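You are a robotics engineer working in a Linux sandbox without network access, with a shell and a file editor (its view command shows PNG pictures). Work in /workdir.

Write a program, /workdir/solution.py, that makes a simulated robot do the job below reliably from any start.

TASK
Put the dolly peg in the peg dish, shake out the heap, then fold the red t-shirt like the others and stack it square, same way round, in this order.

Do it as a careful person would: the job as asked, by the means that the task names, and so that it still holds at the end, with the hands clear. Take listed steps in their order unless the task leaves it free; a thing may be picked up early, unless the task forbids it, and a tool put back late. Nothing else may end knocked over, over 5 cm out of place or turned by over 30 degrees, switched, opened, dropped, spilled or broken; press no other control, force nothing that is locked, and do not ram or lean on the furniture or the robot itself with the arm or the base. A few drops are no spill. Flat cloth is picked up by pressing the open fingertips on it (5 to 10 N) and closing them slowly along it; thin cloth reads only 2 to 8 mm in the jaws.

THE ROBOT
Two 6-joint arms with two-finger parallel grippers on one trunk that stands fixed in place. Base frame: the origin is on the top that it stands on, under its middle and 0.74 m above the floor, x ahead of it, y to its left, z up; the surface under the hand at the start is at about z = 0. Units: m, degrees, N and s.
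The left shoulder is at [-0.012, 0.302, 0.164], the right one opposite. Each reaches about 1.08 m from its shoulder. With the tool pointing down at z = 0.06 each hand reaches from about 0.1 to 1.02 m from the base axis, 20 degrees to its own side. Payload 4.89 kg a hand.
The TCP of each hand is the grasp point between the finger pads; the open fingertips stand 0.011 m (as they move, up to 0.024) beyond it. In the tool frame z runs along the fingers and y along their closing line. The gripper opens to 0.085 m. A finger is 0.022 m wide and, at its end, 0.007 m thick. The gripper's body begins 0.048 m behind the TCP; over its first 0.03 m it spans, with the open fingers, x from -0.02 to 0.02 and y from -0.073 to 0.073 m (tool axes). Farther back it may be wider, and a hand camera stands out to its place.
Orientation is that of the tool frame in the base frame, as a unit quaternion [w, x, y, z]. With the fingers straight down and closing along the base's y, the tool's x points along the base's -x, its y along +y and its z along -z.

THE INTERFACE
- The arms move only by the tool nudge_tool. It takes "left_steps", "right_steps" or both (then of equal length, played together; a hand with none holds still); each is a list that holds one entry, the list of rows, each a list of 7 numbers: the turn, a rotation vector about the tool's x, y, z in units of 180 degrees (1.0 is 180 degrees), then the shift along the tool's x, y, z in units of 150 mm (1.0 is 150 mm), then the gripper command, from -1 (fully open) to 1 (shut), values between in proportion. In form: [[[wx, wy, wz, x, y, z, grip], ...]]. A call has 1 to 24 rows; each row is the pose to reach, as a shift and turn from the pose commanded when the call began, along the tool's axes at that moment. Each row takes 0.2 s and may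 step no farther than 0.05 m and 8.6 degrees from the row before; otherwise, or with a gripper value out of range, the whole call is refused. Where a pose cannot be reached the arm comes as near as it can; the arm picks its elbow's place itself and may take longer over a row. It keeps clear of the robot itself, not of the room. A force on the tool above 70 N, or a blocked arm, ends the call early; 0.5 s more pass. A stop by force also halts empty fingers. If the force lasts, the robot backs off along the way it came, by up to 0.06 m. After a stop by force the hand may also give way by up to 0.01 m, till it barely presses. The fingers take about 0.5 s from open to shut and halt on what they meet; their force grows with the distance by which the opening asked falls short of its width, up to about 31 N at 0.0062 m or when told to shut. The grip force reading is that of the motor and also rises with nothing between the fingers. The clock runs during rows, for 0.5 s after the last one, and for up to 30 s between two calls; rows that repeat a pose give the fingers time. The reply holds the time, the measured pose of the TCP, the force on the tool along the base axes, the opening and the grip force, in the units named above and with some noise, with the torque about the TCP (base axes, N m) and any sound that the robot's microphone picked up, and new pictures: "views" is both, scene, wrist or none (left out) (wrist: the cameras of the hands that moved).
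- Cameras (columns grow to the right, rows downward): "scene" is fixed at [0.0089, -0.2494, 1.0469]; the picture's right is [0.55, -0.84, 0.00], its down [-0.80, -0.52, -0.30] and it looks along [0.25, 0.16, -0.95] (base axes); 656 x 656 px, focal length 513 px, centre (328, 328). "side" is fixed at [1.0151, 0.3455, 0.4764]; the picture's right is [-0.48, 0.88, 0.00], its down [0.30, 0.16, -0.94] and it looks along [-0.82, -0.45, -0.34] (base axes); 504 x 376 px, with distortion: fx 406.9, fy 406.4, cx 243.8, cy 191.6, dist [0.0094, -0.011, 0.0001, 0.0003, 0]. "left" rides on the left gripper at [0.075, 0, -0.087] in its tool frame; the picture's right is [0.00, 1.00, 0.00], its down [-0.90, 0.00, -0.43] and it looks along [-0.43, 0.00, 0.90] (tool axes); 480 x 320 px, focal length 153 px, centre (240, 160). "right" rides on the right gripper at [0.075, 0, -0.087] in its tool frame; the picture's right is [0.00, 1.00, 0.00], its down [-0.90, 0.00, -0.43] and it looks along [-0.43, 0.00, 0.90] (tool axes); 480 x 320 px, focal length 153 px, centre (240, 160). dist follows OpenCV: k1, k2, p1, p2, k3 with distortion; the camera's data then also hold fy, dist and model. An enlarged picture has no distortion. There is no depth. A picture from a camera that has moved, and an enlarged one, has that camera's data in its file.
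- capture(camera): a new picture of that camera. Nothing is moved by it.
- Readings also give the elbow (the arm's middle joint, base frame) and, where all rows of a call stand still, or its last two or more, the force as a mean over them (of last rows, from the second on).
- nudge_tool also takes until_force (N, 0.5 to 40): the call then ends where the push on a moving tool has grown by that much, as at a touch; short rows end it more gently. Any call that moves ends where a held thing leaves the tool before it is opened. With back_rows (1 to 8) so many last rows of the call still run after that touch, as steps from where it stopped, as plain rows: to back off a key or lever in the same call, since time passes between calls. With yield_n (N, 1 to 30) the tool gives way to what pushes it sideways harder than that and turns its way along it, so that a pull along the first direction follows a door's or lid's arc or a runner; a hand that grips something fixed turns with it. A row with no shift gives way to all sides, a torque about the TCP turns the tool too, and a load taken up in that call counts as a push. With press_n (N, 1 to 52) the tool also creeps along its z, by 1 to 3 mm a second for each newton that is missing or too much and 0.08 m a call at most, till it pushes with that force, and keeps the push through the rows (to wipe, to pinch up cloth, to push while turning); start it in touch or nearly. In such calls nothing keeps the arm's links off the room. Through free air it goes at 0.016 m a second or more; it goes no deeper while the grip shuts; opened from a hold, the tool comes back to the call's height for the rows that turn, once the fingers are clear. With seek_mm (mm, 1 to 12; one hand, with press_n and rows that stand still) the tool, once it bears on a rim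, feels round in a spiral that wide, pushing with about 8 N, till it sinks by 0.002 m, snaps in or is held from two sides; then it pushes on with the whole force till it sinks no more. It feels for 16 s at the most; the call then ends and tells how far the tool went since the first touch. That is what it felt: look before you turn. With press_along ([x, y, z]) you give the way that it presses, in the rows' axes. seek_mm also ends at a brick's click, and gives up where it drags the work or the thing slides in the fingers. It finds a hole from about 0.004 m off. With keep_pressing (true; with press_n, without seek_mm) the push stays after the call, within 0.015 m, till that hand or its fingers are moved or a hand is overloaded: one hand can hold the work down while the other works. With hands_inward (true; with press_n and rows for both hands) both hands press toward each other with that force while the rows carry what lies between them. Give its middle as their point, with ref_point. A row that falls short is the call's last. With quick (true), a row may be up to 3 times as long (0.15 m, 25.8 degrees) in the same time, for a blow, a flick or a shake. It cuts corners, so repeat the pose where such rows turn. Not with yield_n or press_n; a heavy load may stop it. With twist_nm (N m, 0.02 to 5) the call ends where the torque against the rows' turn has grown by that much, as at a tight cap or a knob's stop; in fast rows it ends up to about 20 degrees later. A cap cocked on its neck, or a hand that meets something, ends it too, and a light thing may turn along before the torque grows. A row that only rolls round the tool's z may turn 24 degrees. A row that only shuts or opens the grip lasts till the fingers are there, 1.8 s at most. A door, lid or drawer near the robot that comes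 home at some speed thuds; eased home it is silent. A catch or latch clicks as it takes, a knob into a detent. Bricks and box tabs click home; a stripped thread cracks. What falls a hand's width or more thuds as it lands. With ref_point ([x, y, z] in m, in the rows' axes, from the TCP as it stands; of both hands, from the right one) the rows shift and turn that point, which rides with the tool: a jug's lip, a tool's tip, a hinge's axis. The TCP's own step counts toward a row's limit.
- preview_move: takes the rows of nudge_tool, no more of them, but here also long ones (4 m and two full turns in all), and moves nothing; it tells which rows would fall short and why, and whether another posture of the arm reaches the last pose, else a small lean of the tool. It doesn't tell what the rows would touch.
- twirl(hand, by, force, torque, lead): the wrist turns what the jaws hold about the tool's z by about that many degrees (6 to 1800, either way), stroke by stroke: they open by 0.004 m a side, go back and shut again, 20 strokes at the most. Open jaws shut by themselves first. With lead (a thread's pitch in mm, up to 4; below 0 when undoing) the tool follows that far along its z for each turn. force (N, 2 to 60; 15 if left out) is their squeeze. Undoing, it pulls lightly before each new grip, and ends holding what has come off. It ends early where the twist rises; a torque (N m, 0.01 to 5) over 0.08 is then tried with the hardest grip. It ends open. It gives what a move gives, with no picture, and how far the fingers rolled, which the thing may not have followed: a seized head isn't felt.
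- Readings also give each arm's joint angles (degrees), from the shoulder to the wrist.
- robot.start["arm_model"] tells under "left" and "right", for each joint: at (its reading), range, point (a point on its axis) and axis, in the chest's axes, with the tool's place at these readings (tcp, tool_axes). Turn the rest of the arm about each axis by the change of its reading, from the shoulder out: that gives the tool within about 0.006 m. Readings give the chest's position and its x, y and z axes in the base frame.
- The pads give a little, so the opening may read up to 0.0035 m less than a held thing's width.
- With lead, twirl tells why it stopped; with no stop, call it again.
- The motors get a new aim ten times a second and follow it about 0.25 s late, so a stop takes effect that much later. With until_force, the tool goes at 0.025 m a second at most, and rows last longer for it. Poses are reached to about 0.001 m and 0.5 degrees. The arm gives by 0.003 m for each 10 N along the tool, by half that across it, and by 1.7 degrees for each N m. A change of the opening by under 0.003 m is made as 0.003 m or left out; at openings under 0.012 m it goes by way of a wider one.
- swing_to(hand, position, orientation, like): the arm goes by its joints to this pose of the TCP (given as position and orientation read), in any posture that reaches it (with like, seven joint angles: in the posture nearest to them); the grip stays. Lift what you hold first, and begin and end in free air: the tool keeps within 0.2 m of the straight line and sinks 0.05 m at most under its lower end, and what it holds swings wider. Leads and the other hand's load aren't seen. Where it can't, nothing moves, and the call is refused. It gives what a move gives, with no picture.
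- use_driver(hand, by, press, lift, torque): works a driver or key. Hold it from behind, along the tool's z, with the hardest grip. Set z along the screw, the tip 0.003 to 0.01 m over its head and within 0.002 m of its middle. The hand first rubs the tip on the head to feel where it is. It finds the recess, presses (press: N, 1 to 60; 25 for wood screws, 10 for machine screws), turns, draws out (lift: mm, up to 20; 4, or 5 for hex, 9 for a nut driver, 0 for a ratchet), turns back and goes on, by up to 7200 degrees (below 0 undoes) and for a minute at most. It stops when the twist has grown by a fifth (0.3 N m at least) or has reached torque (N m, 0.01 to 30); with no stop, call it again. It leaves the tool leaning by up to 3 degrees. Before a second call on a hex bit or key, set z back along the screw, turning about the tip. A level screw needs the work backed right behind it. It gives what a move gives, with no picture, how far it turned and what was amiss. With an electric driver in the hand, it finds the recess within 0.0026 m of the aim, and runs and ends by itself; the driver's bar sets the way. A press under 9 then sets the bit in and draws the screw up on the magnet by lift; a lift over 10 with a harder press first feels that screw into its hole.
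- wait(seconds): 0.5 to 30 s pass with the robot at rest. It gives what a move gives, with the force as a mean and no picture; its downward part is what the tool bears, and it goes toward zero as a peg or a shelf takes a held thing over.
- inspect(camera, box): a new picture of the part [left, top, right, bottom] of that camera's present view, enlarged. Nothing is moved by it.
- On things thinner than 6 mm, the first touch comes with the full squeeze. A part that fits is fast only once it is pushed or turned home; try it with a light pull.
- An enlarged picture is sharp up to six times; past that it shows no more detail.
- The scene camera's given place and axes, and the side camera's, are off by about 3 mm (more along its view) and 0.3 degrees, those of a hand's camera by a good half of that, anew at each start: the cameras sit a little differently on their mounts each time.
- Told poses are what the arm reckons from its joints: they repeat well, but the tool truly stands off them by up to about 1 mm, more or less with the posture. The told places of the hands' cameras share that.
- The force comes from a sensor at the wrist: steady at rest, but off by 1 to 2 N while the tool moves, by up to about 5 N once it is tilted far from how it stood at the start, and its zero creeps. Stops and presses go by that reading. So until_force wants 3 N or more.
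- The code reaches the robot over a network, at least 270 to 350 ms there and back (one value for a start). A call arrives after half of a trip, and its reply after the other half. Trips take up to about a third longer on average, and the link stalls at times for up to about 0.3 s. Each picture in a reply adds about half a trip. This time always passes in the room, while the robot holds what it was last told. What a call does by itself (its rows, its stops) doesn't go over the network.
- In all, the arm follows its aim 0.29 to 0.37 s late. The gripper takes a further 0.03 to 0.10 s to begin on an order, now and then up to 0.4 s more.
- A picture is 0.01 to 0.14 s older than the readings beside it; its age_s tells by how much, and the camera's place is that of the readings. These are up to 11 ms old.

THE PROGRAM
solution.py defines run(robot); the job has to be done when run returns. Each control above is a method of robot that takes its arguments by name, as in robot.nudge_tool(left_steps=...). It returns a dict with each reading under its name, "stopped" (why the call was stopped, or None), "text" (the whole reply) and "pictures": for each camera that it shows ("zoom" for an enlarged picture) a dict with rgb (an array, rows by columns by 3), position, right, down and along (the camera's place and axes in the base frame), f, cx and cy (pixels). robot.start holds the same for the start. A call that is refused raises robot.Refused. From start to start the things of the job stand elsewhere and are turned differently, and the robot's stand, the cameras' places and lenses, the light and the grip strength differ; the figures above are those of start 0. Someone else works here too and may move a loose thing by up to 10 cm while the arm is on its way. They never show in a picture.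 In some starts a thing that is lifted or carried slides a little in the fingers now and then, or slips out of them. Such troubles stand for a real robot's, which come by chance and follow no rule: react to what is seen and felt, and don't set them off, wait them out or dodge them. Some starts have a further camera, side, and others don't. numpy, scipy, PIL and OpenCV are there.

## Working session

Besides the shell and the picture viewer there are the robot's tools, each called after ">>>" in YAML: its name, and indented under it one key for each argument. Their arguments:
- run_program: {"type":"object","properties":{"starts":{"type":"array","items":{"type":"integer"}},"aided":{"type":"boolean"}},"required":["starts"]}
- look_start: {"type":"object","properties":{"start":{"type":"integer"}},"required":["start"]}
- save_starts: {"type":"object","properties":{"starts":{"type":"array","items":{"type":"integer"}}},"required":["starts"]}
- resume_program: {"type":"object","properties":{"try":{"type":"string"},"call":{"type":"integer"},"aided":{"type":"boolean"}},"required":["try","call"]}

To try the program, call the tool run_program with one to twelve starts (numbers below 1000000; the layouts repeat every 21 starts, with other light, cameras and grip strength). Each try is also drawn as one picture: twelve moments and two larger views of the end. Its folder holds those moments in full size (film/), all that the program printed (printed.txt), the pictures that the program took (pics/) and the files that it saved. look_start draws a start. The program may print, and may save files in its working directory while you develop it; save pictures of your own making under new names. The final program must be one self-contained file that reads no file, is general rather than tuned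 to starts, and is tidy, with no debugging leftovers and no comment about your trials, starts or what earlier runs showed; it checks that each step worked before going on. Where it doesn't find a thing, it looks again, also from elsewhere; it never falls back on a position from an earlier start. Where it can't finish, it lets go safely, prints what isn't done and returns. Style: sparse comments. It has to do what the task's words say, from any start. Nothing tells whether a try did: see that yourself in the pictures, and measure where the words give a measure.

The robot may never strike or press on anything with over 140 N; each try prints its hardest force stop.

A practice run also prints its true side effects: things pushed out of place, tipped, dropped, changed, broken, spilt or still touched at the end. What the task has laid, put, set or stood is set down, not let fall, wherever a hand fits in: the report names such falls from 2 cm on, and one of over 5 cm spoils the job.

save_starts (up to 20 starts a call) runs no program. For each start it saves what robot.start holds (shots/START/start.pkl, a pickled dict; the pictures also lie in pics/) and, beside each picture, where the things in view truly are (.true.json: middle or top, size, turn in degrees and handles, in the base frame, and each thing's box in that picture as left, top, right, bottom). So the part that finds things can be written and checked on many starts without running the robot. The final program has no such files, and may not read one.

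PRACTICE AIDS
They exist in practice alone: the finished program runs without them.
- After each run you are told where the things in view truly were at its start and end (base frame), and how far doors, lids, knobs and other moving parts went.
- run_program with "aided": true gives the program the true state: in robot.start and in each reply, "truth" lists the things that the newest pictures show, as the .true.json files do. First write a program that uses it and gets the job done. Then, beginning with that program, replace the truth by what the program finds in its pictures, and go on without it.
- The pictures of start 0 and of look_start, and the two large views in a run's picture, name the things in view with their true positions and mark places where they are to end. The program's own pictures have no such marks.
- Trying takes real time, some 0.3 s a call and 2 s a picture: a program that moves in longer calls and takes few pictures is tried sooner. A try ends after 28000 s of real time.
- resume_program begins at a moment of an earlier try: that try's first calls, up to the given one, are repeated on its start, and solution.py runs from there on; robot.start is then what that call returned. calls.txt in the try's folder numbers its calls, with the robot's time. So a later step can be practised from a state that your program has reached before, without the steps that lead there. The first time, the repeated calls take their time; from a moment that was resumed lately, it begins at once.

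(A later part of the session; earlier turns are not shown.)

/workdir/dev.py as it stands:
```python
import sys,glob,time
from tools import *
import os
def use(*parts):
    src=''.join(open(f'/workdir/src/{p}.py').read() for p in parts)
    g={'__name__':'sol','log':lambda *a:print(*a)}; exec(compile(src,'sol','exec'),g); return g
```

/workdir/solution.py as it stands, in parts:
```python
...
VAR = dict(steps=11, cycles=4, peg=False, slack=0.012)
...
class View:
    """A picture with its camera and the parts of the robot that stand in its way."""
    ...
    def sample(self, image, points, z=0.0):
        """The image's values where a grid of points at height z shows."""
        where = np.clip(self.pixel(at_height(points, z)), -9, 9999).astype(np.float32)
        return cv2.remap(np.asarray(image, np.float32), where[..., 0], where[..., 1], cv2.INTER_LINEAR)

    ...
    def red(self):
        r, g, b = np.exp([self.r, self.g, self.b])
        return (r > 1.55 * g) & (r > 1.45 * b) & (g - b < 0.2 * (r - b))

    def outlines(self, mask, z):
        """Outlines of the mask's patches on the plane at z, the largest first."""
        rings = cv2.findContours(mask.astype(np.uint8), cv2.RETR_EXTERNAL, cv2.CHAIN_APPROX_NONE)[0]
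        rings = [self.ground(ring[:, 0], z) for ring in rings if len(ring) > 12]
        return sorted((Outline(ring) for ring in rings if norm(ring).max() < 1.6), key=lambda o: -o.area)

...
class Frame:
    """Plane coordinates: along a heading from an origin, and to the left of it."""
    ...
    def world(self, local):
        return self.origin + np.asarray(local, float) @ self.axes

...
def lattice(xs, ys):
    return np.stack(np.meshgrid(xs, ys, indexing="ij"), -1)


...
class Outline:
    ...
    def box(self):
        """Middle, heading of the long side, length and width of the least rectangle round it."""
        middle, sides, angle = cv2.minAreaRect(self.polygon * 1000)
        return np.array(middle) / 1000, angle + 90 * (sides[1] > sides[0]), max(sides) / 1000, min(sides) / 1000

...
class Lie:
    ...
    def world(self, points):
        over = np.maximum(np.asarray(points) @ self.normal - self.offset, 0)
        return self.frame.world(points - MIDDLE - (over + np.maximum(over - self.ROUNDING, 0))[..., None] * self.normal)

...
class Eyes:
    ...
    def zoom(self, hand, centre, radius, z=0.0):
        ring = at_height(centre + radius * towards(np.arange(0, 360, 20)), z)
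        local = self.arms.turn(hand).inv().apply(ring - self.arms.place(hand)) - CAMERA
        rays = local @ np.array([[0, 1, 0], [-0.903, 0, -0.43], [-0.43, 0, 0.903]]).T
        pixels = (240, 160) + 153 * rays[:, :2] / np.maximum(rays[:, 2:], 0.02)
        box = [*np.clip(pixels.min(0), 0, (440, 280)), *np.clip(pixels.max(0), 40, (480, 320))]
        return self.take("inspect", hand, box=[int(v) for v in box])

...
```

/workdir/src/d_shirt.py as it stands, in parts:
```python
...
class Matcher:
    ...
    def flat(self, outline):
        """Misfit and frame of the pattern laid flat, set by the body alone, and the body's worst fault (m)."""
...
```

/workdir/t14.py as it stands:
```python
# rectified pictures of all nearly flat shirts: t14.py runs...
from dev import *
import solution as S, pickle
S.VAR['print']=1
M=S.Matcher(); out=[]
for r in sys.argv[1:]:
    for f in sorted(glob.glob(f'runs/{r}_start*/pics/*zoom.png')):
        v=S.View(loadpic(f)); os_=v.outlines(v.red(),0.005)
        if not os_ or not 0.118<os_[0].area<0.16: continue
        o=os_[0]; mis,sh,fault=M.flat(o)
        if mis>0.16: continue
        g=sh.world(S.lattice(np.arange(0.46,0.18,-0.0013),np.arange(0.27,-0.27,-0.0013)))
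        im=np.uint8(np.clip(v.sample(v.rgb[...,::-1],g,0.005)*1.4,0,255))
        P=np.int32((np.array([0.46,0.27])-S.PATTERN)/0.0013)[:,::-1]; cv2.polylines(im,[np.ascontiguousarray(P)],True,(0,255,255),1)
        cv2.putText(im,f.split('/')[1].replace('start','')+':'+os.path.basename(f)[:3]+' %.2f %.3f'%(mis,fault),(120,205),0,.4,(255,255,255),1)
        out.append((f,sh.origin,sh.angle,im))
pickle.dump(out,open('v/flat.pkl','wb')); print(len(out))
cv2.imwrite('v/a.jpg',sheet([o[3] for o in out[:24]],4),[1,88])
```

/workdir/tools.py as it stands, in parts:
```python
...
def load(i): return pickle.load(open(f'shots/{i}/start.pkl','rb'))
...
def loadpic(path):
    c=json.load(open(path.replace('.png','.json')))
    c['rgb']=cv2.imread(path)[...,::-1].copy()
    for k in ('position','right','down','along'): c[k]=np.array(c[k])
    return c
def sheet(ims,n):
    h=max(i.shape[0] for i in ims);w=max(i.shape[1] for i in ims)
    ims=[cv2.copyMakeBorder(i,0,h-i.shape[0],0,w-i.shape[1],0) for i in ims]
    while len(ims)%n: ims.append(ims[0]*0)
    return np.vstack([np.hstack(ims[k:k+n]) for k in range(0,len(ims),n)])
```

View /workdir/v/a.jpg

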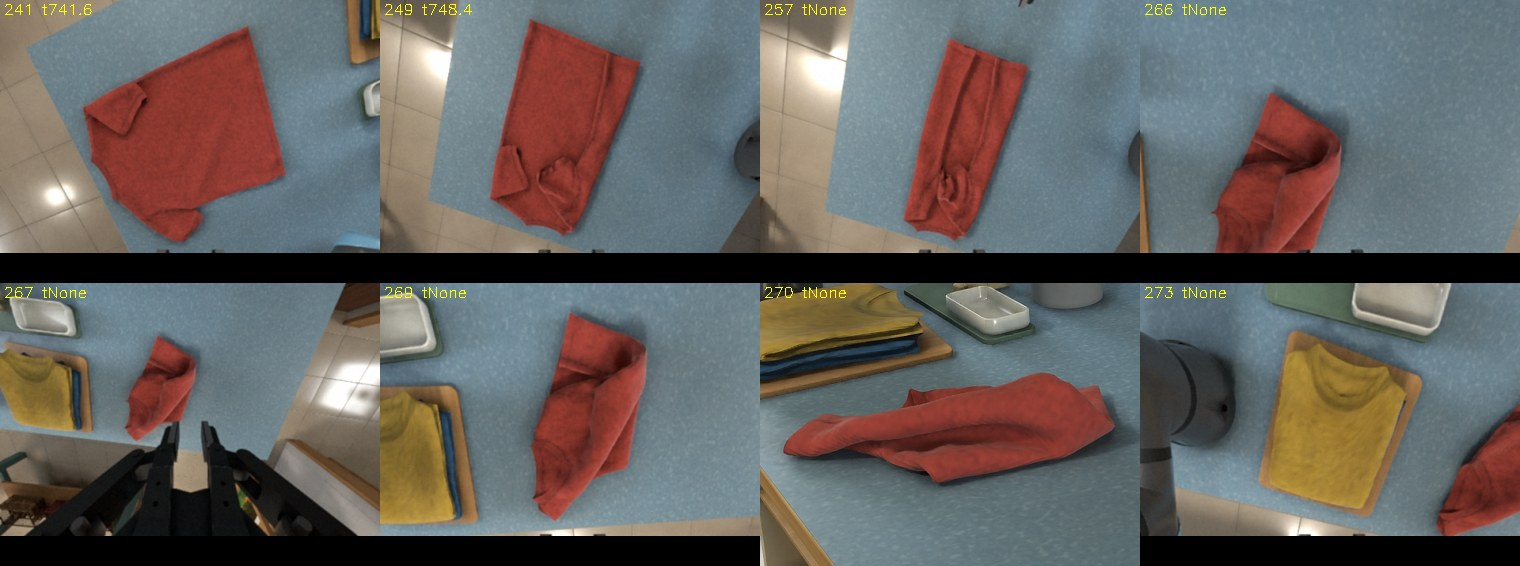

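```bash
cd /workdir && cat src/d_shirt.py && python3 t14.py 018 && python3 - <<'E'
import pickle,cv2
from tools import *
out=pickle.load(open('v/flat.pkl','rb'))
sel=[o[3] for o in out if any(f'start{s}/' in o[0] for s in (0,15,12))]
print(len(sel))
cv2.imwrite('v/a.jpg',sheet(sel[:36],4),[1,88])
E
grep -B6 DROPPED runs/018_start2/log.txt | cut -c1-220
```

```text
# ---------------------------------------------------------------- the shirt's shape
# The cut of the tee, from the middle of the hem: [toward the collar, sideways].

CUT = dict(hem=(0, 0.159), armpit=(0.256, 0.157), cuff=(0.253, 0.198), tip=(0.342, 0.235),
           shoulder=(0.394, 0.128), neck=(0.422, 0.062), collar=(0.434, 0.052))
NAPE = np.array([0.418, 0.0])
PATTERN = np.array([*CUT.values(), NAPE, *[(s, -x) for s, x in list(CUT.values())[::-1]]])
MIDDLE = np.array([0.225, 0.0])


def mark(name, side):
    return np.array(CUT[name]) * (1, side)


def clipped(polygon, normal, offset):
    """The part of the polygon on the near side of a line."""
    height, kept = polygon @ normal - offset, []
    for a, b, here, there in zip(polygon, np.roll(polygon, -1, 0), height, np.roll(height, -1)):
        if here <= 0:
            kept.append(a)
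        if here * there < 0:
            kept.append(a + (b - a) * here / (here - there))
    return np.array(kept).reshape(-1, 2)


class Lie:
    """The pattern laid on the table, with the part beyond one crease turned over."""
    ROUNDING = 0.006

    def __init__(self, x, y, angle, crease=0.0, beyond=1.0):
        self.numbers = np.array([x, y, angle, crease, beyond], float)
        self.frame, self.normal, self.offset = Frame((x, y), angle), towards(crease), beyond + towards(crease) @ MIDDLE

    def turned(self, point):
        return np.asarray(point) @ self.normal > self.offset

    def world(self, points):
        over = np.maximum(np.asarray(points) @ self.normal - self.offset, 0)
        return self.frame.world(points - MIDDLE - (over + np.maximum(over - self.ROUNDING, 0))[..., None] * self.normal)

    def parts(self):
        return [self.world(clipped(PATTERN, way * self.normal, way * self.offset)) for way in (1, -1)]

    def cover(self, point):
        """How far a point of the pattern lies from the other layer; below 0 where they overlap."""
        other = self.parts()[0 if self.turned(point) else 1]
        return -Outline(other).depth(self.world(point)) if len(other) > 2 else 1.0


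class Matcher:
    """Finds the lie of the pattern that best explains an outline."""
    COARSE, FINE = (0.014, 48), (0.003, 240)

    def __init__(self):
        self.lies = [Lie(0, 0, 0)]
        for crease in range(0, 360, 8):
            far = ((PATTERN - MIDDLE) @ towards(crease)).max()
            self.lies += [Lie(0, 0, 0, crease, beyond) for beyond in np.arange(0, far - 0.03, 0.014)]
        cells = lattice(*[np.arange(self.FINE[1]) - self.FINE[1] / 2] * 2) * self.FINE[0]
        self.centres = np.array([cells[self.raster(lie.parts(), 0, *self.FINE) > 0].mean(0) for lie in self.lies])
        self.shapes = np.array([self.raster(lie.parts(), centre, *self.COARSE).ravel()
                                for lie, centre in zip(self.lies, self.centres)], np.float32)

    @staticmethod
    def raster(polygons, centre, cell, count):
        return paint(polygons, centre - np.full(2, cell * count / 2), cell, (count, count))

    def misfit(self, lie, outline, seen):
        return np.count_nonzero(self.raster(lie.parts(), outline.centre, *self.FINE) != seen) / seen.sum()

    def fit(self, outline, flat=False):
        """Lies with their share of unexplained area, the best first."""
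        angles = np.arange(0, 360, 5)
        turned = np.array([self.raster([Frame(outline.centre, a).local(outline.ring)], 0, *self.COARSE).ravel()
                           for a in angles], np.float32)
        shapes = self.shapes[:1] if flat else self.shapes
        wrong = shapes.sum(1)[:, None] + turned.sum(1) - 2 * shapes @ turned.T
        seen, guesses = self.raster([outline.ring], outline.centre, *self.FINE), []
        for k, a in zip(*np.unravel_index(np.argsort(wrong, axis=None)[:400], wrong.shape)):
            origin = outline.centre - Frame((0, 0), angles[a]).world(self.centres[k])
            lie = Lie(*origin, angles[a], *self.lies[k].numbers[3:])
            if len(guesses) < 5 and all(self.apart(lie, other) > 0.06 for other in guesses):
                guesses.append(lie)
        steps = np.array([0.008, 0.008, 3, 4, 0.008])[:3 if flat else 5]
        fits = []
        for lie in guesses:
            guess = lie.numbers[:len(steps)]
            best = optimize.minimize(lambda v: self.misfit(Lie(*(guess + v * steps)), outline, seen), 0 * steps,
                                     method="Nelder-Mead", options=dict(maxfev=160, xatol=0.05, fatol=1e-3, initial_simplex=np.vstack(
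                                         [0 * steps, np.eye(len(steps))])))
            fits.append((best.fun, Lie(*(guess + best.x * steps))))
        return sorted(fits, key=first)

    def flat(self, outline):
        """Misfit and frame of the pattern laid flat, set by the body alone, and the body's worst fault (m)."""
        misfit, lie = self.fit(outline, flat=True)[0]
        ring = spaced(PATTERN, 0.008)
        body = ring[(ring[:, 0] < 0.21) | (np.abs(ring[:, 1]) < 0.115)]

        def gaps(numbers):
            return np.array([outline.depth(p) for p in Frame(numbers[:2], numbers[2]).world(body)])
        best = optimize.least_squares(gaps, [*lie.world(np.zeros(2)), lie.frame.angle], loss="soft_l1", f_scale=0.003,
                                      x_scale=[0.01, 0.01, 2], diff_step=1e-3, max_nfev=20)
        return misfit, Frame(best.x[:2], best.x[2]), np.sort(np.abs(best.fun))[-4]

    @staticmethod
    def apart(one, other):
        return min(norm(one.world(PATTERN) - other.world(PATTERN * (1, side))).max() for side in (1, -1))


124
33
SPREAD 3 1 0.183 -> 0.206 flat 0.07 fault 0.027
LAY 1
facing -1 [(53, 1), (67, -1), (132, 1), (120, -1)] 30
   costs [376.  51. 392.  86.]
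lay [0.58 0.37] 159 0.247 -> [0.68 0.07] 322.5 1 52
   pinched {'left': ([0.465, 0.414, 0.002], [-2.0, 0.0, 0.0], 0.004, 7.5), 'right': ([0.698, 0.328, 0.004], [139.0, 13.0, 16.0], 0.0, 7.2)}
   DROPPED [0.004, 0.0]
--
SPREAD 0 1 0.205 -> 0.211 flat 0.05 fault 0.018
LAY 1
facing -1 [(57, 1), (70, -1), (135, 1), (124, -1)] 30
   costs [395.  54. 403.  74.]
lay [0.57 0.39] 158 0.249 -> [0.68 0.07] 322.5 1 52
   pinched {'left': ([0.461, 0.433, 0.002], [-6.0, 0.0, 0.0], 0.0043, 7.7), 'right': ([0.692, 0.343, 0.004], [137.0, 14.0, 18.0], 0.0, 6.4)}
   DROPPED [0.0043, 0.0]
--
SPREAD 1 1 0.212 -> 0.217 flat 0.04 fault 0.016
LAY 3
facing -1 [(63, 1), (74, -1), (140, 1), (128, -1)] 30
   costs [443.  56. 446.  72.]
lay [0.57 0.4 ] 156 0.297 -> [0.68 0.07] 322.5 1 52
   pinched {'left': ([0.435, 0.462, 0.001], [-5.0, 0.0, 0.0], 0.004, 17.0), 'right': ([0.708, 0.346, 0.005], [132.0, 17.0, 20.0], 0.0, 6.7)}
   DROPPED [0.004, 0.0]
```

View /workdir/v/a.jpg

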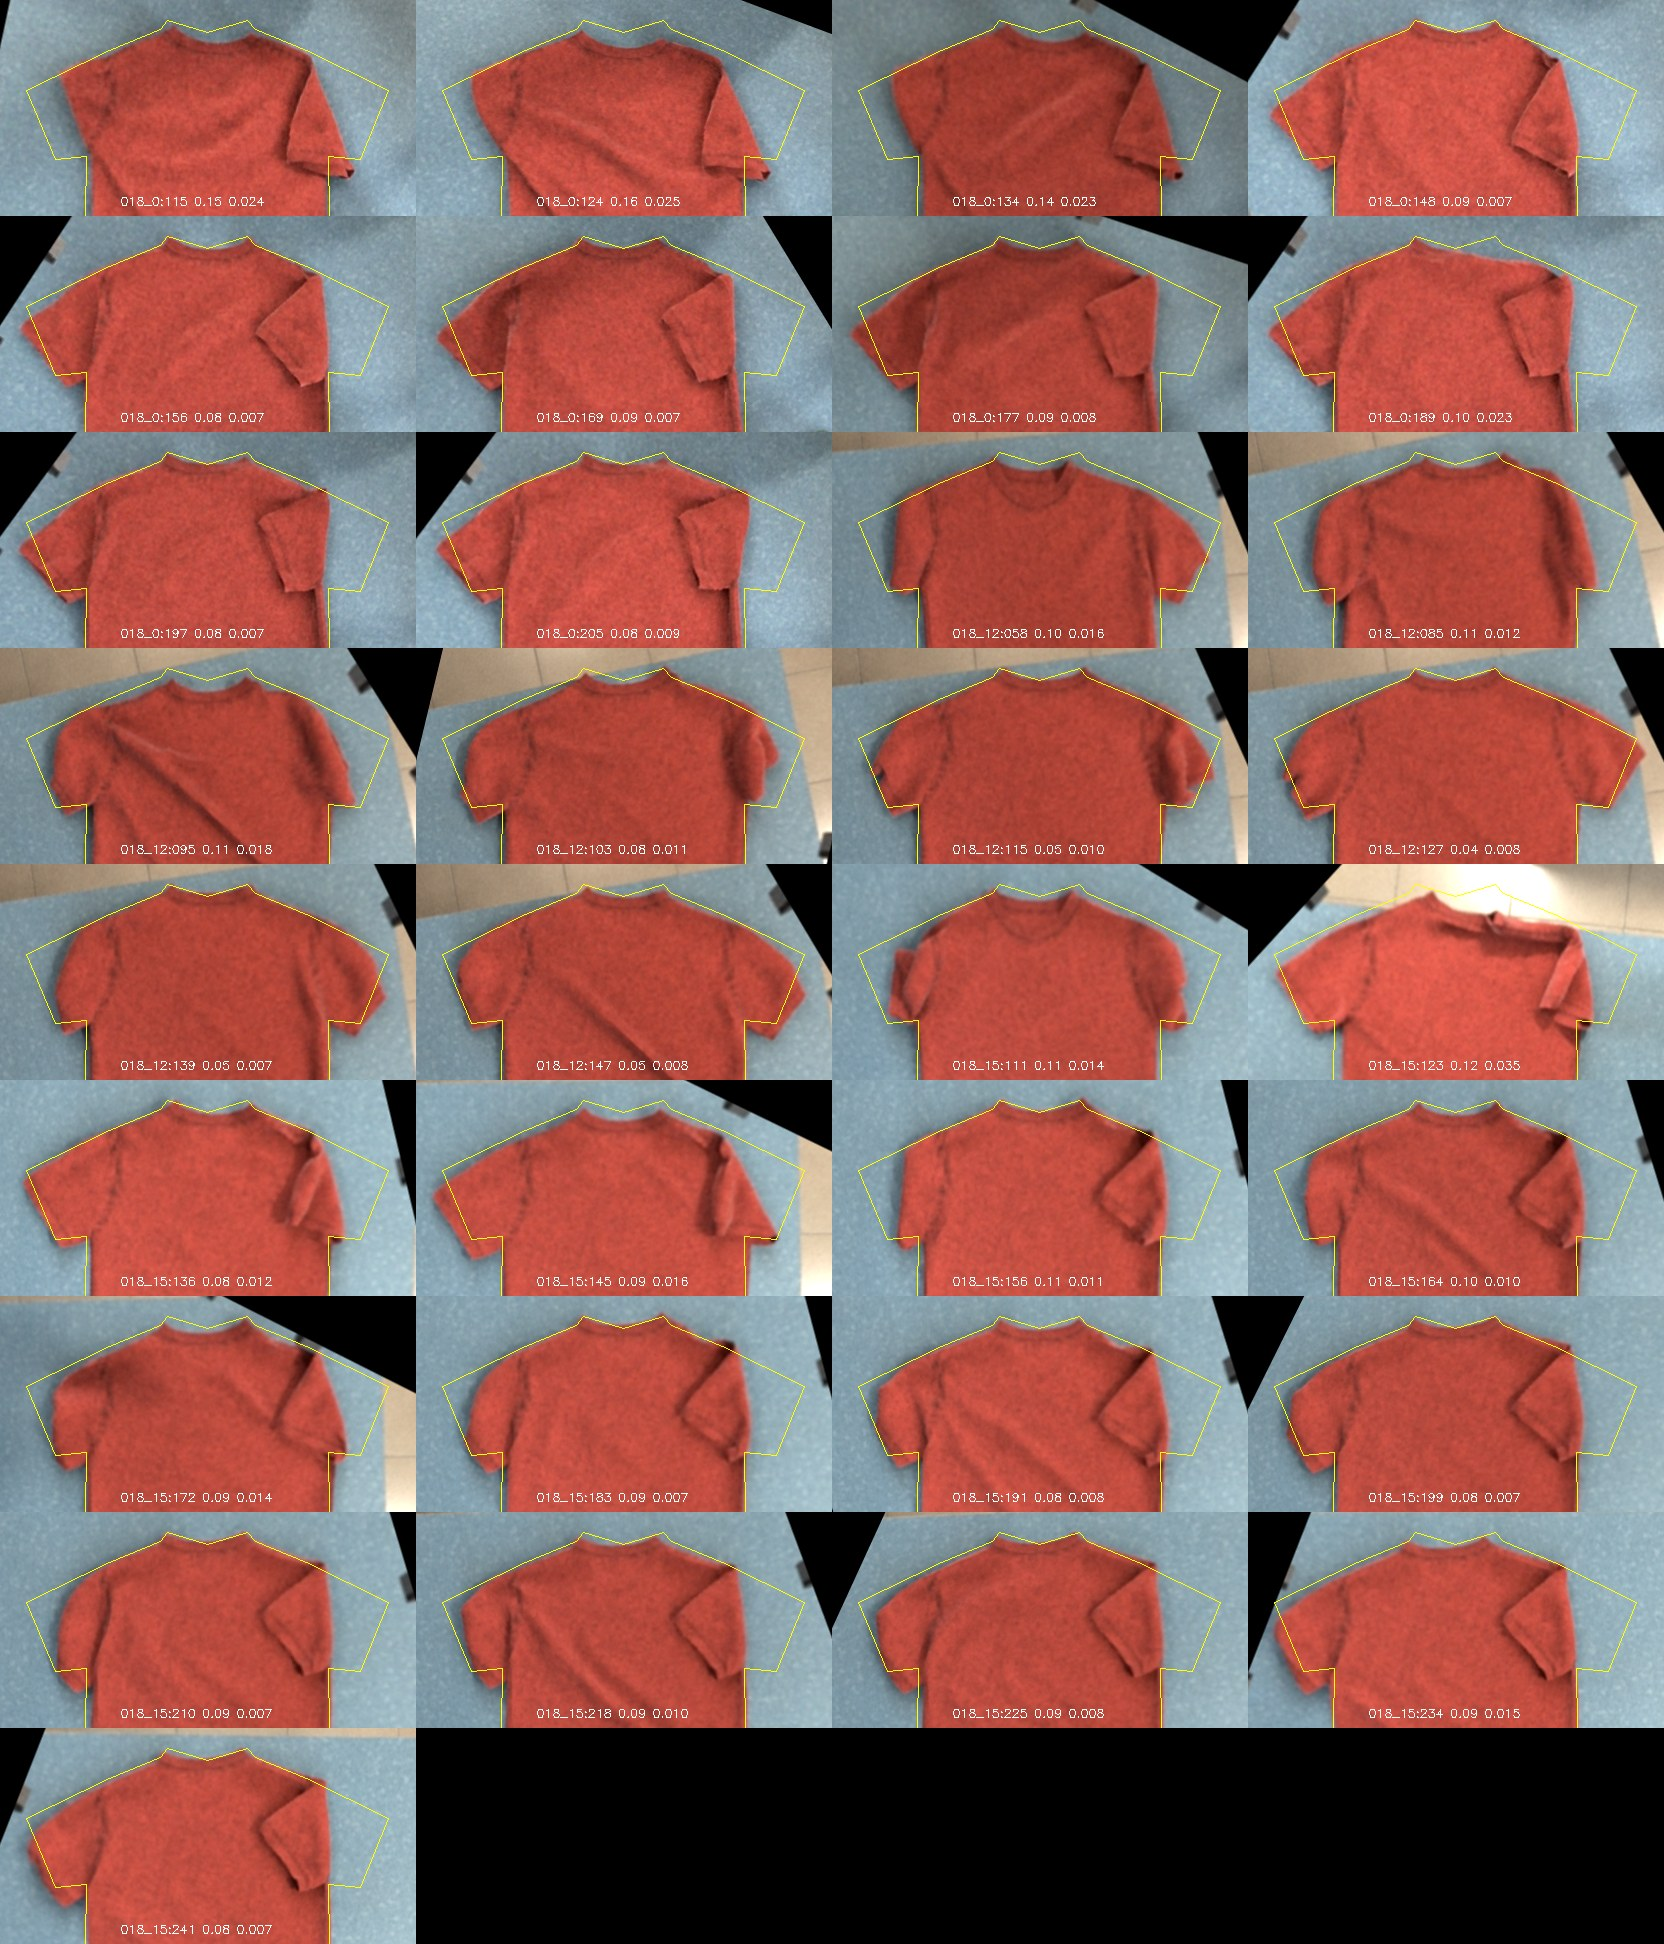

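```bash
cd /workdir && cat > t16.py <<'E'
# strip and package pictures, rectified: t16.py run starts
from dev import *
import solution as S
S.VAR['print']=1
ims=[]
for s in sys.argv[2].split(','):
    fs=sorted(glob.glob(f'runs/{sys.argv[1]}_start{s}/pics/*zoom.png')); last=None; got=[]
    for f in fs:
        v=S.View(loadpic(f))
        if v.position[2]>0.45 and v.position[0]>0.9: continue
        os_=v.outlines(v.red(),0.01)
        if not os_: continue
        o=os_[0]; x,y,a,l,w=np.hstack(o.box())
        if 0.4<l<0.46 and 0.16<w<0.22 and o.area>0.066: last=(f,v,S.Frame((x,y),a))
        elif last and l<0.35 and o.area>0.03:
            for (ff,vv,z) in ((last[0],last[1],0.01),(f,v,0.025)):
                g=last[2].world(S.lattice(np.arange(0.25,-0.25,-0.001),np.arange(0.125,-0.125,-0.001)))
                im=np.uint8(np.clip(vv.sample(vv.rgb[...,::-1],g,z)*1.4,0,255))
                cv2.putText(im,s+':'+os.path.basename(ff)[:3],(3,14),0,.5,(255,255,255),1); ims.append(im)
            last=None
cv2.imwrite('v/a.jpg',sheet(ims,int(sys.argv[3]) if len(sys.argv)>3 else 8),[1,88])
E
python3 t16.py 018 0,1,2,3,5,6,8,10,12,15,17,20
```

```text
(no output)
```

View /workdir/v/a.jpg

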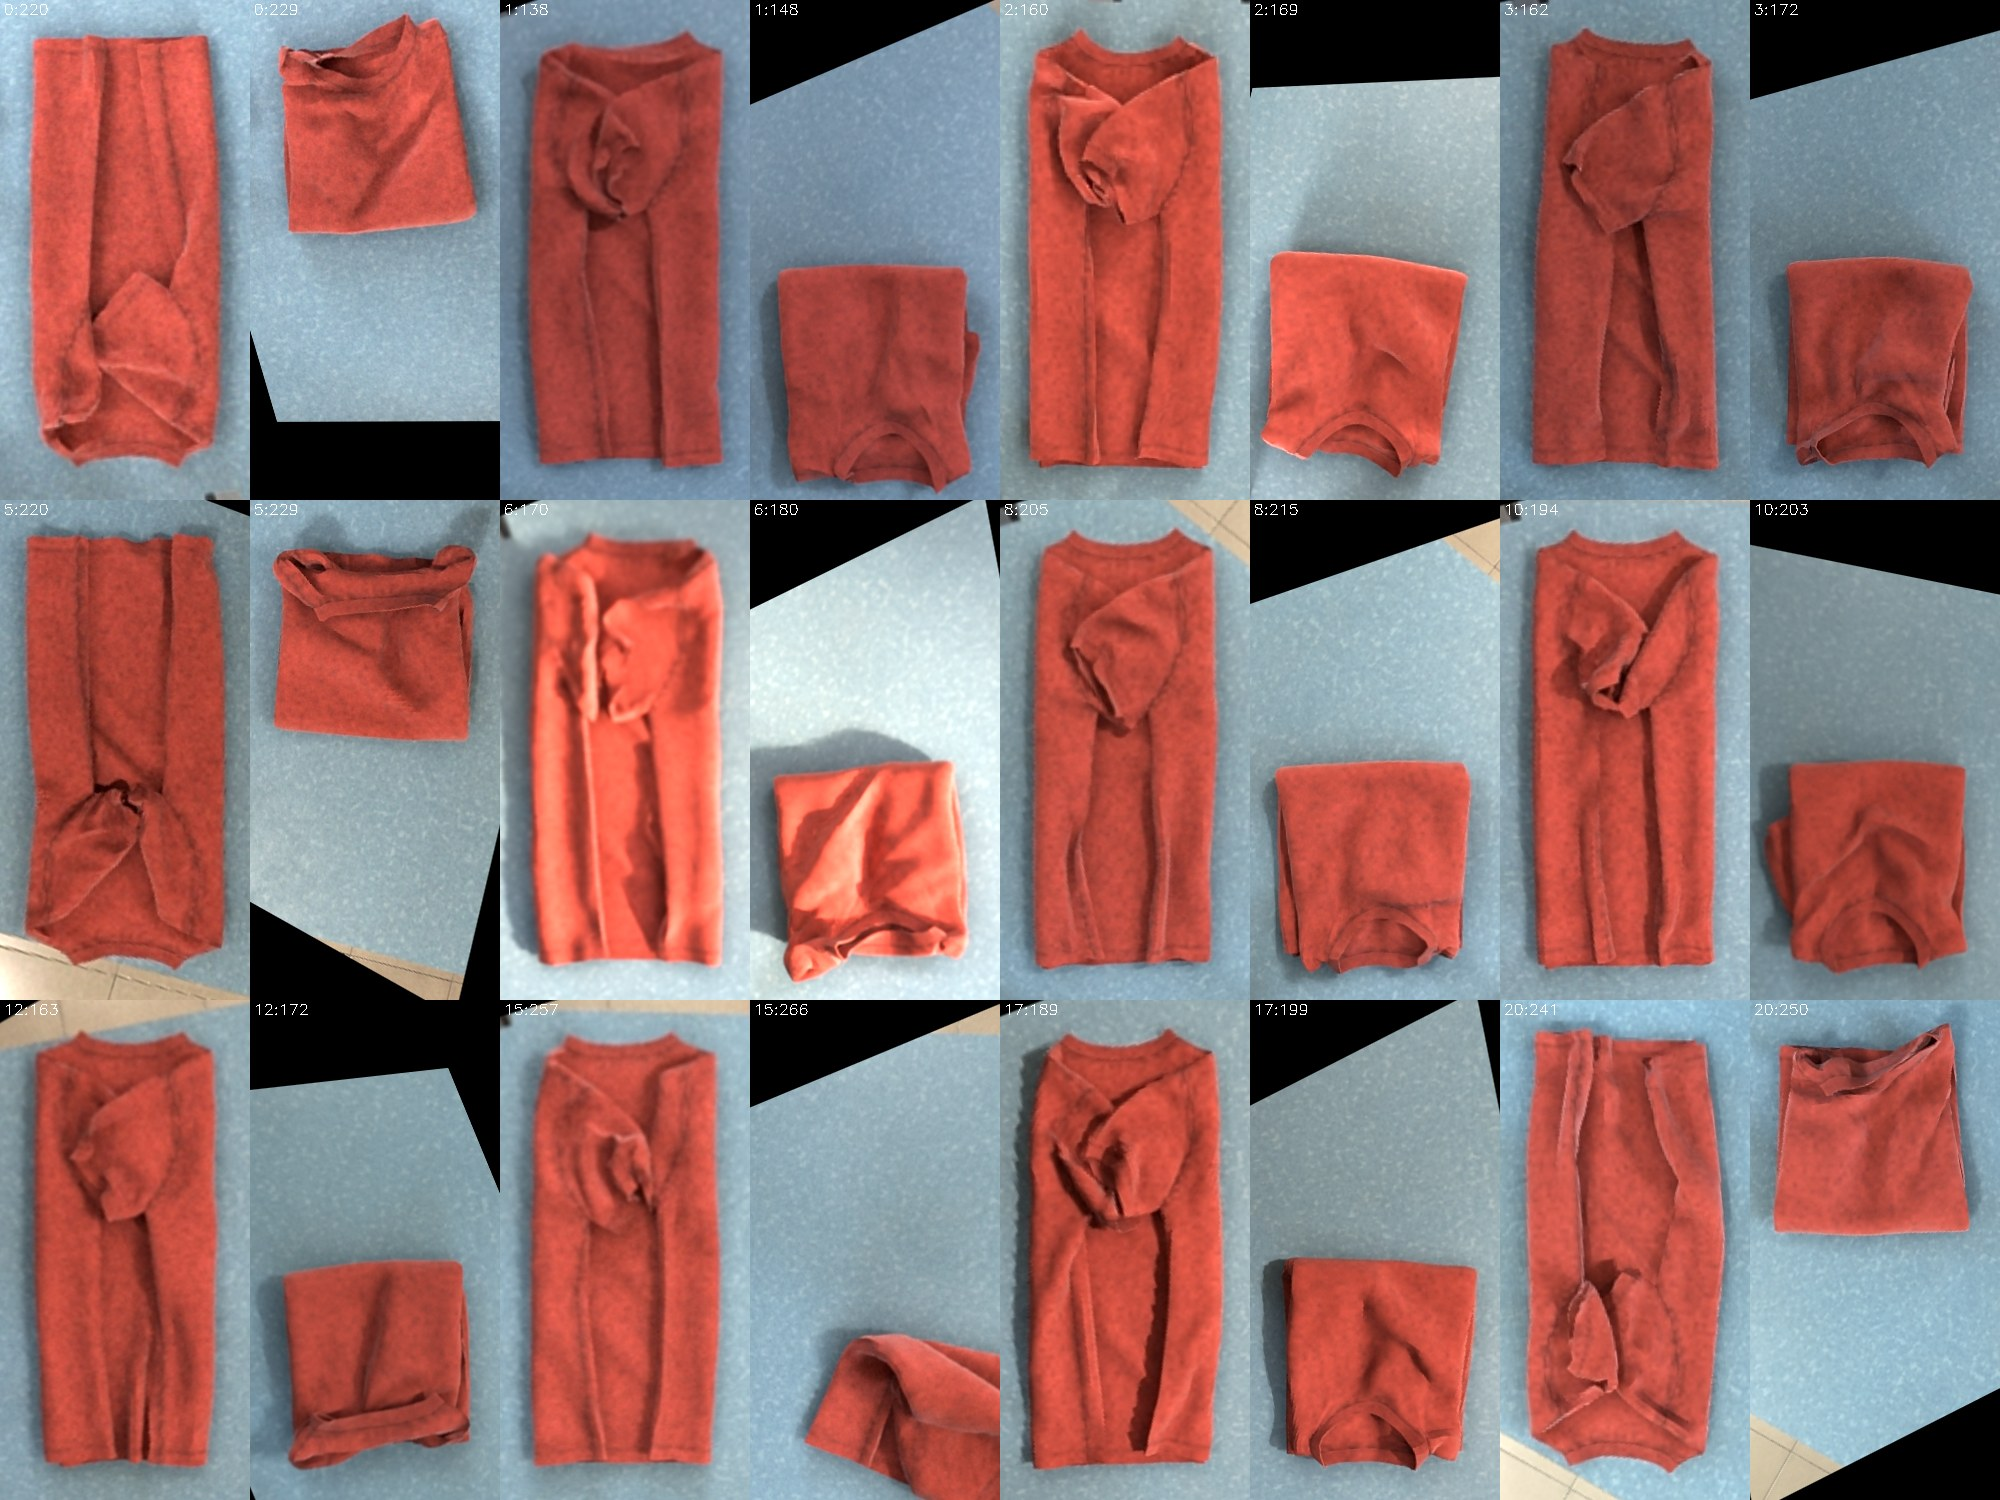

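```bash
cd /workdir && cat src/c_view.py src/e_room.py
```

```text
# ---------------------------------------------------------------- pictures

class View:
    """A picture with its camera and the parts of the robot that stand in its way."""

    def __init__(self, picture, capsules=()):
        self.rgb = np.ascontiguousarray(picture["rgb"])
        self.position = np.array(picture["position"], float)
        self.axes = np.array([picture["right"], picture["down"], picture["along"]], float)
        self.f, self.centre = picture["f"], np.array([picture["cx"], picture["cy"]]) - 0.5
        self.size = np.array(self.rgb.shape[1::-1])
        self.r, self.g, self.b = np.moveaxis(np.log(cv2.GaussianBlur(self.rgb.astype(np.float32), (0, 0), 0.8) + 4), -1, 0)
        self.open = np.ones(self.r.shape, np.uint8)
        for a, b, radius in capsules:
            for point in np.linspace(a, b, 30):
                depth = (point - self.position) @ self.axes[2]
                if depth > 0.03:
                    size = self.f * radius * norm(point - self.position) / depth ** 2
                    cv2.circle(self.open, np.int32(self.pixel(point)).tolist(), int(min(size, 400)), 0, -1)

    def pixel(self, points):
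        local = (np.asarray(points, float) - self.position) @ self.axes.T
        return self.centre + self.f * local[..., :2] / np.maximum(local[..., 2:], 1e-3)

    def ground(self, pixels, z=0.0):
        rays = at_height((np.asarray(pixels, float) - self.centre) / self.f, 1.0) @ self.axes
        return (self.position + rays * (z - self.position[2]) / np.minimum(rays[..., 2:], -1e-3))[..., :2]

    def sample(self, image, points, z=0.0):
        """The image's values where a grid of points at height z shows."""
        where = np.clip(self.pixel(at_height(points, z)), -9, 9999).astype(np.float32)
        return cv2.remap(np.asarray(image, np.float32), where[..., 0], where[..., 1], cv2.INTER_LINEAR)

    def tint(self):
        return np.dstack([self.r - self.g, self.b - self.g])

    def red(self):
        r, g, b = np.exp([self.r, self.g, self.b])
        return (r > 1.55 * g) & (r > 1.45 * b) & (g - b < 0.2 * (r - b))

    def outlines(self, mask, z):
        """Outlines of the mask's patches on the plane at z, the largest first."""
        rings = cv2.findContours(mask.astype(np.uint8), cv2.RETR_EXTERNAL, cv2.CHAIN_APPROX_NONE)[0]
        rings = [self.ground(ring[:, 0], z) for ring in rings if len(ring) > 12]
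        return sorted((Outline(ring) for ring in rings if norm(ring).max() < 1.6), key=lambda o: -o.area)

    def whole(self, outline, z=0.0):
        """Whether all round the outline is in sight."""
        ring = outline.centre + (outline.ring - outline.centre) * 1.04
        return self.sample(self.open, ring[None], z).mean() > 0.97

    def neckline(self, nape, z, cloth):
        """How clearly the bowed seam of a front neckline shows on the cloth, behind a frame that stands on the nape."""
        grid = nape.world(lattice(np.arange(-110, 45), np.arange(-75, 75)) / 1000)
        shade = ndimage.gaussian_filter(self.sample(self.r, grid, z), 0.8)
        depth = ndimage.distance_transform_edt(ndimage.binary_fill_holes(self.sample(cloth, grid, z) > 0.5))
        lines = ndimage.maximum_filter(np.minimum(ndimage.grey_closing(shade, (7, 7)) - shade, 0.1) * (depth > 18), 2)
        aside, best = np.arange(-45, 45), 0.0
        for bend, slope in itertools.product(np.arange(0.008, 0.0181, 0.002), np.arange(-0.3, 0.31, 0.075)):
            rows = np.round(bend * aside ** 2 + slope * aside).astype(int) + 10
            arcs = np.array([lines[row:row + 90, k:k + 60] for k, row in enumerate(rows)]) * (depth[10:100, 45:105] > 35)
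            best = max(best, np.sort(arcs.reshape(6, 15, -1).mean(1), 0)[:3].mean(0).max())
        return best

    def find_box(self, feature, size, z, centre, radius, cell, allowed, rim=None):
        """Contrast and frame of the rectangle (or rim) that stands out best from all its sides."""
        (length, width), band = size, max(0.007, 2 * cell)

        def best_at(angle, centre, radius):
            axis = np.arange(-radius, radius, cell)
            cells = lattice(axis, axis)
            points = Frame(centre, angle).world(cells)
            values = self.sample(feature, points, z)

            def mean(x, y, long, wide):
                blurred = cv2.blur(values, (round(wide / cell) | 1, round(long / cell) | 1))
                return np.roll(blurred, (-round(x / cell), -round(y / cell)), (0, 1))

            def sides(out, thick):
                return np.array([mean(way * (length / 2 + out), 0, thick, width * 0.8) for way in (1, -1)]
                                + [mean(0, way * (width / 2 + out), length * 0.9, thick) for way in (1, -1)])

            thirds = np.array([mean(k * length / 3, 0, length / 3, width) for k in (-1, 0, 1)])
            inner, outer = sides(-rim / 2, rim) if rim else thirds, sides(band / 2 + cell, band)
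            score = (inner.min(0) - outer.max(0) + inner.mean(0) - outer.mean(0)) / 2
            score[(norm(cells) > radius - length / 2 - band) | ~allowed(points)] = -1
            peak = np.unravel_index(score.argmax(), score.shape)
            return score[peak], angle, *points[peak]

        _, angle, *centre = max(best_at(angle, centre, radius) for angle in range(0, 180, 6))
        score, angle, *centre = max(best_at(angle + more, centre, length * 0.75) for more in range(-4, 5))
        return score, Frame(centre, angle)


class Frame:
    """Plane coordinates: along a heading from an origin, and to the left of it."""

    def __init__(self, origin, angle):
        self.origin, self.angle = np.array(origin, float), float(angle)
        self.axes = np.array([towards(angle), towards(angle + 90)])

    def world(self, local):
        return self.origin + np.asarray(local, float) @ self.axes

    def local(self, points):
        return (np.asarray(points, float) - self.origin) @ self.axes.T

    def beyond(self, points, size):
        """How far points lie outside a rectangle of this size about the origin."""
        return (np.abs(self.local(points)) - np.array(size) / 2).max(-1)


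def lattice(xs, ys):
    return np.stack(np.meshgrid(xs, ys, indexing="ij"), -1)


def paint(polygons, corner, cell, shape):
    """Fills polygons on a raster whose first index runs along x."""
    image = np.zeros(shape, np.uint8)
    for polygon in polygons:
        if len(polygon) > 2:
            cv2.fillPoly(image, [np.int32(np.round((polygon - corner)[:, ::-1] / cell * 16))], 1, shift=4)
    return image


def spaced(polygon, step):
    ring = np.vstack([polygon, polygon[:1]])
    run = np.r_[0, np.cumsum(norm(np.diff(ring, axis=0)))]
    stops = np.linspace(0, run[-1], max(int(run[-1] / step), 8), endpoint=False)
    return np.stack([np.interp(stops, run, ring[:, k]) for k in (0, 1)], -1)


class Outline:
    """A patch on the table, as a ring of points."""

    def __init__(self, ring):
        self.ring = ndimage.gaussian_filter1d(spaced(ring, 0.002), 0.7, axis=0, mode="wrap")
        self.polygon = self.ring.astype(np.float32)
        moments = cv2.moments(self.polygon * 1000)
        self.area = moments["m00"] / 1e6
        self.centre = np.array([moments["m10"], moments["m01"]]) / max(moments["m00"], 1e-9) / 1000

    def depth(self, point):
        """How far inside the point lies."""
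        return cv2.pointPolygonTest(self.polygon * 1000, tuple(float(v) * 1000 for v in point), True) / 1000

    def box(self):
        """Middle, heading of the long side, length and width of the least rectangle round it."""
        middle, sides, angle = cv2.minAreaRect(self.polygon * 1000)
        return np.array(middle) / 1000, angle + 90 * (sides[1] > sides[0]), max(sides) / 1000, min(sides) / 1000

    def nearest(self, point):
        return self.ring[np.argmin(norm(self.ring - point))]

    def farthest(self, way, near=None, within=0.04):
        ring = self.ring
        if near is not None:
            ring = ring[norm(ring - near) < max(within, norm(ring - near).min() + 0.01)]
        return ring[np.argmax(ring @ way)]

    def outward(self, point, radius=0.03):
        """The way out of the patch at a point of its edge."""
        around = lattice(*[np.arange(-radius, radius + 1e-6, 0.002)] * 2)
        inside = paint([self.ring], point - radius, 0.002, around.shape[:2]) * (norm(around) < radius)
        return -unit(around[inside > 0].sum(0))


# ---------------------------------------------------------------- looking round

class Eyes:
    """Takes pictures, and brings a hand's camera to where it sees a place."""

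    def __init__(self, arms):
        self.arms, self.used = arms, []

    def view(self, picture, camera):
        parts = [some(self.arms.body(h), slice(0, 7 if h == camera else None)) for h in HANDS]
        capsules = [capsule for a, b, radii in parts for capsule in zip(a[0], b[0], radii + 0.006)]
        return View(picture, capsules + list(zip(*Arm.MAST)))

    def take(self, name, camera, **arguments):
        pictures = self.arms.call(name, camera=camera, **arguments)["pictures"]
        for h in HANDS:
            self.arms.sent[h][:3] = self.arms.place(h)
        return self.view(next(iter(pictures.values())), camera)

    def wide(self, camera):
        if camera in HANDS:
            return self.take("inspect", camera, box=[0, 0, 480, 185])
        return self.take("capture", camera)

    def zoom(self, hand, centre, radius, z=0.0):
        ring = at_height(centre + radius * towards(np.arange(0, 360, 20)), z)
        local = self.arms.turn(hand).inv().apply(ring - self.arms.place(hand)) - CAMERA
        rays = local @ np.array([[0, 1, 0], [-0.903, 0, -0.43], [-0.43, 0, 0.903]]).T
        pixels = (240, 160) + 153 * rays[:, :2] / np.maximum(rays[:, 2:], 0.02)
        box = [*np.clip(pixels.min(0), 0, (440, 280)), *np.clip(pixels.max(0), 40, (480, 320))]
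        return self.take("inspect", hand, box=[int(v) for v in box])

    def stations(self, hand, centre, radius, z, bias):
        """Poses from which the hand's camera sees a circle, and their costs."""
        arm, height = self.arms.arm[hand], max(2.05 * radius, 0.24)
        out = unit(centre - arm.base[:2])
        spin, back, aside = (v.ravel() for v in np.meshgrid([0, 45, -45, 90, -90, 140, -140], [-0.2, 0, 0.15, 0.3, 0.45], [0, -0.2, 0.2]))
        slant = back[:, None] * out + aside[:, None] * across(out)
        yaw = arm.yaw_near(centre, heading(out)) + spin
        poses = pose(centre, 0, yaw, self.arms.sent[hand][6], unit(slant) * np.degrees(np.arctan(norm(slant)))[:, None] - bias * towards(yaw))
        poses[:, :3] = at_height(centre - slant * height, z + height) - tool_turn(poses).apply(CAMERA)
        poses = arm.leaned(poses)
        axes = tool_turn(poses).as_matrix()
        camera = poses[:, :3] + axes @ CAMERA
        ring = at_height(centre + np.vstack([size * radius * towards(np.arange(0, 360, 30)) for size in (0.5, 0.95)]), z)
        x, y, depth = np.moveaxis((ring - camera[:, None]) @ axes, -1, 0)
        seen = (x < 0.38 * depth) & (-x < np.tan(np.radians(27 + bias)) * depth) & (np.abs(y) < 1.3 * depth)
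        a, b, radii = some(arm.capsules(poses), slice(0, 7))
        seen &= (segment_gaps(camera[:, None, None], ring[:, None], a[:, None], b[:, None]) > radii).all(-1)
        travel = 12 * norm(poses[:, :3] - self.arms.sent[hand][:3]) + 0.04 * np.abs(yaw - self.arms.sent[hand][3])
        stale = sum(60 * (norm(camera - old) < 0.3 * height) for old in self.used)
        cost = 250 * (1 - seen.mean(1)) + 45 * norm(camera[:, :2] - centre) / height + travel + stale
        return poses, cost + arm.strain(poses, self.arms.ground)

    def aim(self, centre, radius, z=0.0, hands=HANDS, bias=6, again=False):
        """Returns the hand that now looks at the circle; again asks for a new place."""
        centre = np.asarray(centre, float)
        self.used = self.used[-3:] if again else []
        options = {h: self.stations(h, centre, radius, z, bias) for h in hands}
        hand = min(options, key=lambda h: options[h][1].min())
        goal = options[hand][0][options[hand][1].argmin()]
        self.used.append(goal[:3] + tool_turn(goal)[0].apply(CAMERA))
        ring = at_height(centre + 0.8 * radius * towards(np.arange(0, 360, 45)), z)
        self.arms.fly({hand: goal}, sight=(ring, self.used[-1] + 0 * ring, np.zeros(len(ring))), rest=1)
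        return hand

    def look(self, centre, radius, z=0.0, **options):
        self.hand = self.aim(centre, radius, z, **options)
        return self.zoom(self.hand, centre, radius, z)


class Room:
    """The table top as a raster: where it ends and what stands on it."""
    CORNER, CELL, SHAPE = np.array([-0.3, -1.05]), 0.005, (300, 420)

    def __init__(self, views, bases):
        self.cells = self.CORNER + self.CELL * lattice(*map(np.arange, self.SHAPE))
        x, y = np.moveaxis(self.cells, -1, 0)
        known = (x > 0.1) & (x < 0.55) & (np.abs(y) < 0.5)
        bare, covered, vivid, red = np.zeros((4, *self.SHAPE))
        for view in views:
            steep = norm(self.cells - view.position[:2]) < 1.6 * view.position[2]
            seen = steep & (view.sample(view.open, self.cells) > 0.99)
            cloth = seen & (view.sample(view.red(), self.cells) > 0.5)
            red += cloth
            seen &= ~cloth
            if (seen & known).sum() > 800:
                tint, light = view.sample(cv2.blur(view.tint(), (3, 3)), self.cells), view.sample(view.g, self.cells)
                tint -= np.median(tint[seen & known], 0)
                lit = light > np.median(light[seen & known]) - 0.8
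                plain = lit & (np.abs(tint[..., 0] - tint[..., 1]) < 0.29) & (np.abs(tint.sum(-1)) < 0.16)
                bare += seen & plain
                covered += seen & ~plain
                vivid += seen & lit & (tint[..., 1] < -0.6) & (tint.sum(-1) < -0.3)
                known = bare > covered
        vivid = ndimage.binary_opening(vivid > bare, iterations=5)
        votes = np.where(ndimage.binary_dilation(vivid, iterations=6), 0.3, np.sign(bare - covered) - 0.03)
        votes[[0, -1]] = votes[:, [0, -1]] = -0.03
        frame, size = self.rectangle(votes)
        self.edge = -frame.beyond(self.cells, size)
        red = ndimage.binary_opening((red > 0) & (self.edge > 0), iterations=4)
        self.heap, self.stack = self.largest(red), self.largest(vivid & (self.edge > 0))
        self.fixed = (covered > bare) & (self.edge > 0.025) & ~ndimage.binary_dilation(red, iterations=8)
        self.fixed = ndimage.binary_opening(self.fixed, iterations=2)
        for base in bases:
            self.fixed |= norm(self.cells - base[:2]) < 0.1
        self.fixed |= norm(self.cells) < 0.065
        self.things = {}
        self.note()

    def largest(self, mask):
        labels = ndimage.label(mask)[0]
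        return self.cells[labels == np.bincount(labels[mask]).argmax()].mean(0) if mask.any() else None

    def rectangle(self, votes):
        """Frame and size of the rectangle that holds the most votes."""
        axis, best = np.arange(-1.2, 1.2, 0.008), (-np.inf,)
        for angle in np.arange(-45, 45, 1.0):
            frame = Frame((0.35, 0), angle)
            turned = self.lookup(votes, frame.world(lattice(axis, axis)))
            spans = [slice(125, 175)] * 2
            for k in (0, 1) * 3:
                total = np.cumsum((turned.T if k else turned)[:, spans[1 - k]].sum(1))
                end = np.argmax(total - np.minimum.accumulate(total))
                spans[k] = slice(total[:end + 1].argmin() + 1, end + 1)
            if turned[tuple(spans)].sum() > best[0]:
                ends = axis[[[span.start, span.stop - 1] for span in spans]]
                best = turned[tuple(spans)].sum(), Frame(frame.world(ends.mean(1)), angle), np.ptp(ends, axis=1) + 0.008
        return best[1:]

    def offset(self, view, feature):
        """A feature of the picture, taken from that of the bare table; 0 where the robot is in the way."""
        cells = self.cells[::2, ::2]
        bare = (self.inside(cells) > 0.02) & (self.clear(cells) > 0.01) & (view.sample(view.open, cells) > 0.99)
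        return (feature - np.median(view.sample(feature, cells)[bare] if bare.any() else feature)) * view.open

    def note(self, **things):
        """Things are given as (frame, size, height)."""
        self.things.update(things)
        taken = self.fixed.copy()
        self.heights = 0.012 * self.fixed
        for frame, size, height in self.things.values():
            taken |= frame.beyond(self.cells, size) < 0
            self.heights = np.maximum(self.heights, height * (frame.beyond(self.cells, size) < 0.01))
        self.gaps = self.CELL * (ndimage.distance_transform_edt(~taken) - ndimage.distance_transform_edt(taken))

    def lookup(self, raster, points):
        index = np.clip(np.round((points - self.CORNER) / self.CELL).astype(int), 0, np.array(self.SHAPE) - 1)
        return raster[index[..., 0], index[..., 1]]

    def inside(self, points):
        return self.lookup(self.edge, points)

    def clear(self, points):
        return self.lookup(self.gaps, points)

    def height(self, points):
        return self.lookup(self.heights, points)


# ---------------------------------------------------------------- the things

PEG, DISH = (0.095, 0.014), (0.125, 0.066)
DISH_TOP, PILE_TOP, PILE_RIM = 0.03, 0.048, 0.005


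def find_pile(view, near):
    """Frame (heading to the collar) and size of the top shirt of the pile."""
    colour = np.median(view.sample(view.tint(), near + lattice(*[np.linspace(-0.04, 0.04, 9)] * 2), PILE_TOP), (0, 1))
    alike = cv2.morphologyEx(np.uint8(norm(view.tint() - colour) < 0.24), cv2.MORPH_OPEN, np.ones((5, 5)))
    for outline in view.outlines(alike, PILE_TOP - 0.006)[:1]:
        middle, angle, length, width = outline.box()
        ends = [view.neckline(Frame(middle + towards(a) * (length / 2 - 0.014), a), PILE_TOP, alike) for a in (angle, angle + 180)]
        log('   pile', middle.round(3), round(angle), np.round([length, width, outline.area / length / width, *ends], 3))  #DBG
        if (outline.area > 0.8 * length * width and 0.15 < width < length < 0.28 and view.whole(outline, PILE_TOP)
                and max(ends) > min(ends) + 0.022):
            return Frame(middle, angle + 180 * np.argmax(ends)), np.array([length, width]) + 2 * PILE_RIM
    return None


def find_small(view, room, name, centre=(0.3, 0), radius=0.7, z=0.014, least=0.17):
    """The frame of the dish, by its pale rim, or of the peg, by its wood."""
    pile, size, _ = room.things["pile"]
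    feature, shape, rim, z = (view.r, DISH, 0.005, DISH_TOP) if name == "dish" else (view.r - view.b, PEG, None, z)
    feature = room.offset(view, feature) * ~ndimage.binary_dilation(view.red(), iterations=3)
    score, frame = view.find_box(feature, shape, z, centre, radius, 0.001 if radius < 0.15 else 0.003,
                                 lambda p: (room.inside(p) > 0.01) & (pile.beyond(p, size) > 0.025), rim)
    log('   %s score %.2f' % (name, score), frame.origin.round(3), frame.angle)  #DBG
    return frame if score > least else None
```

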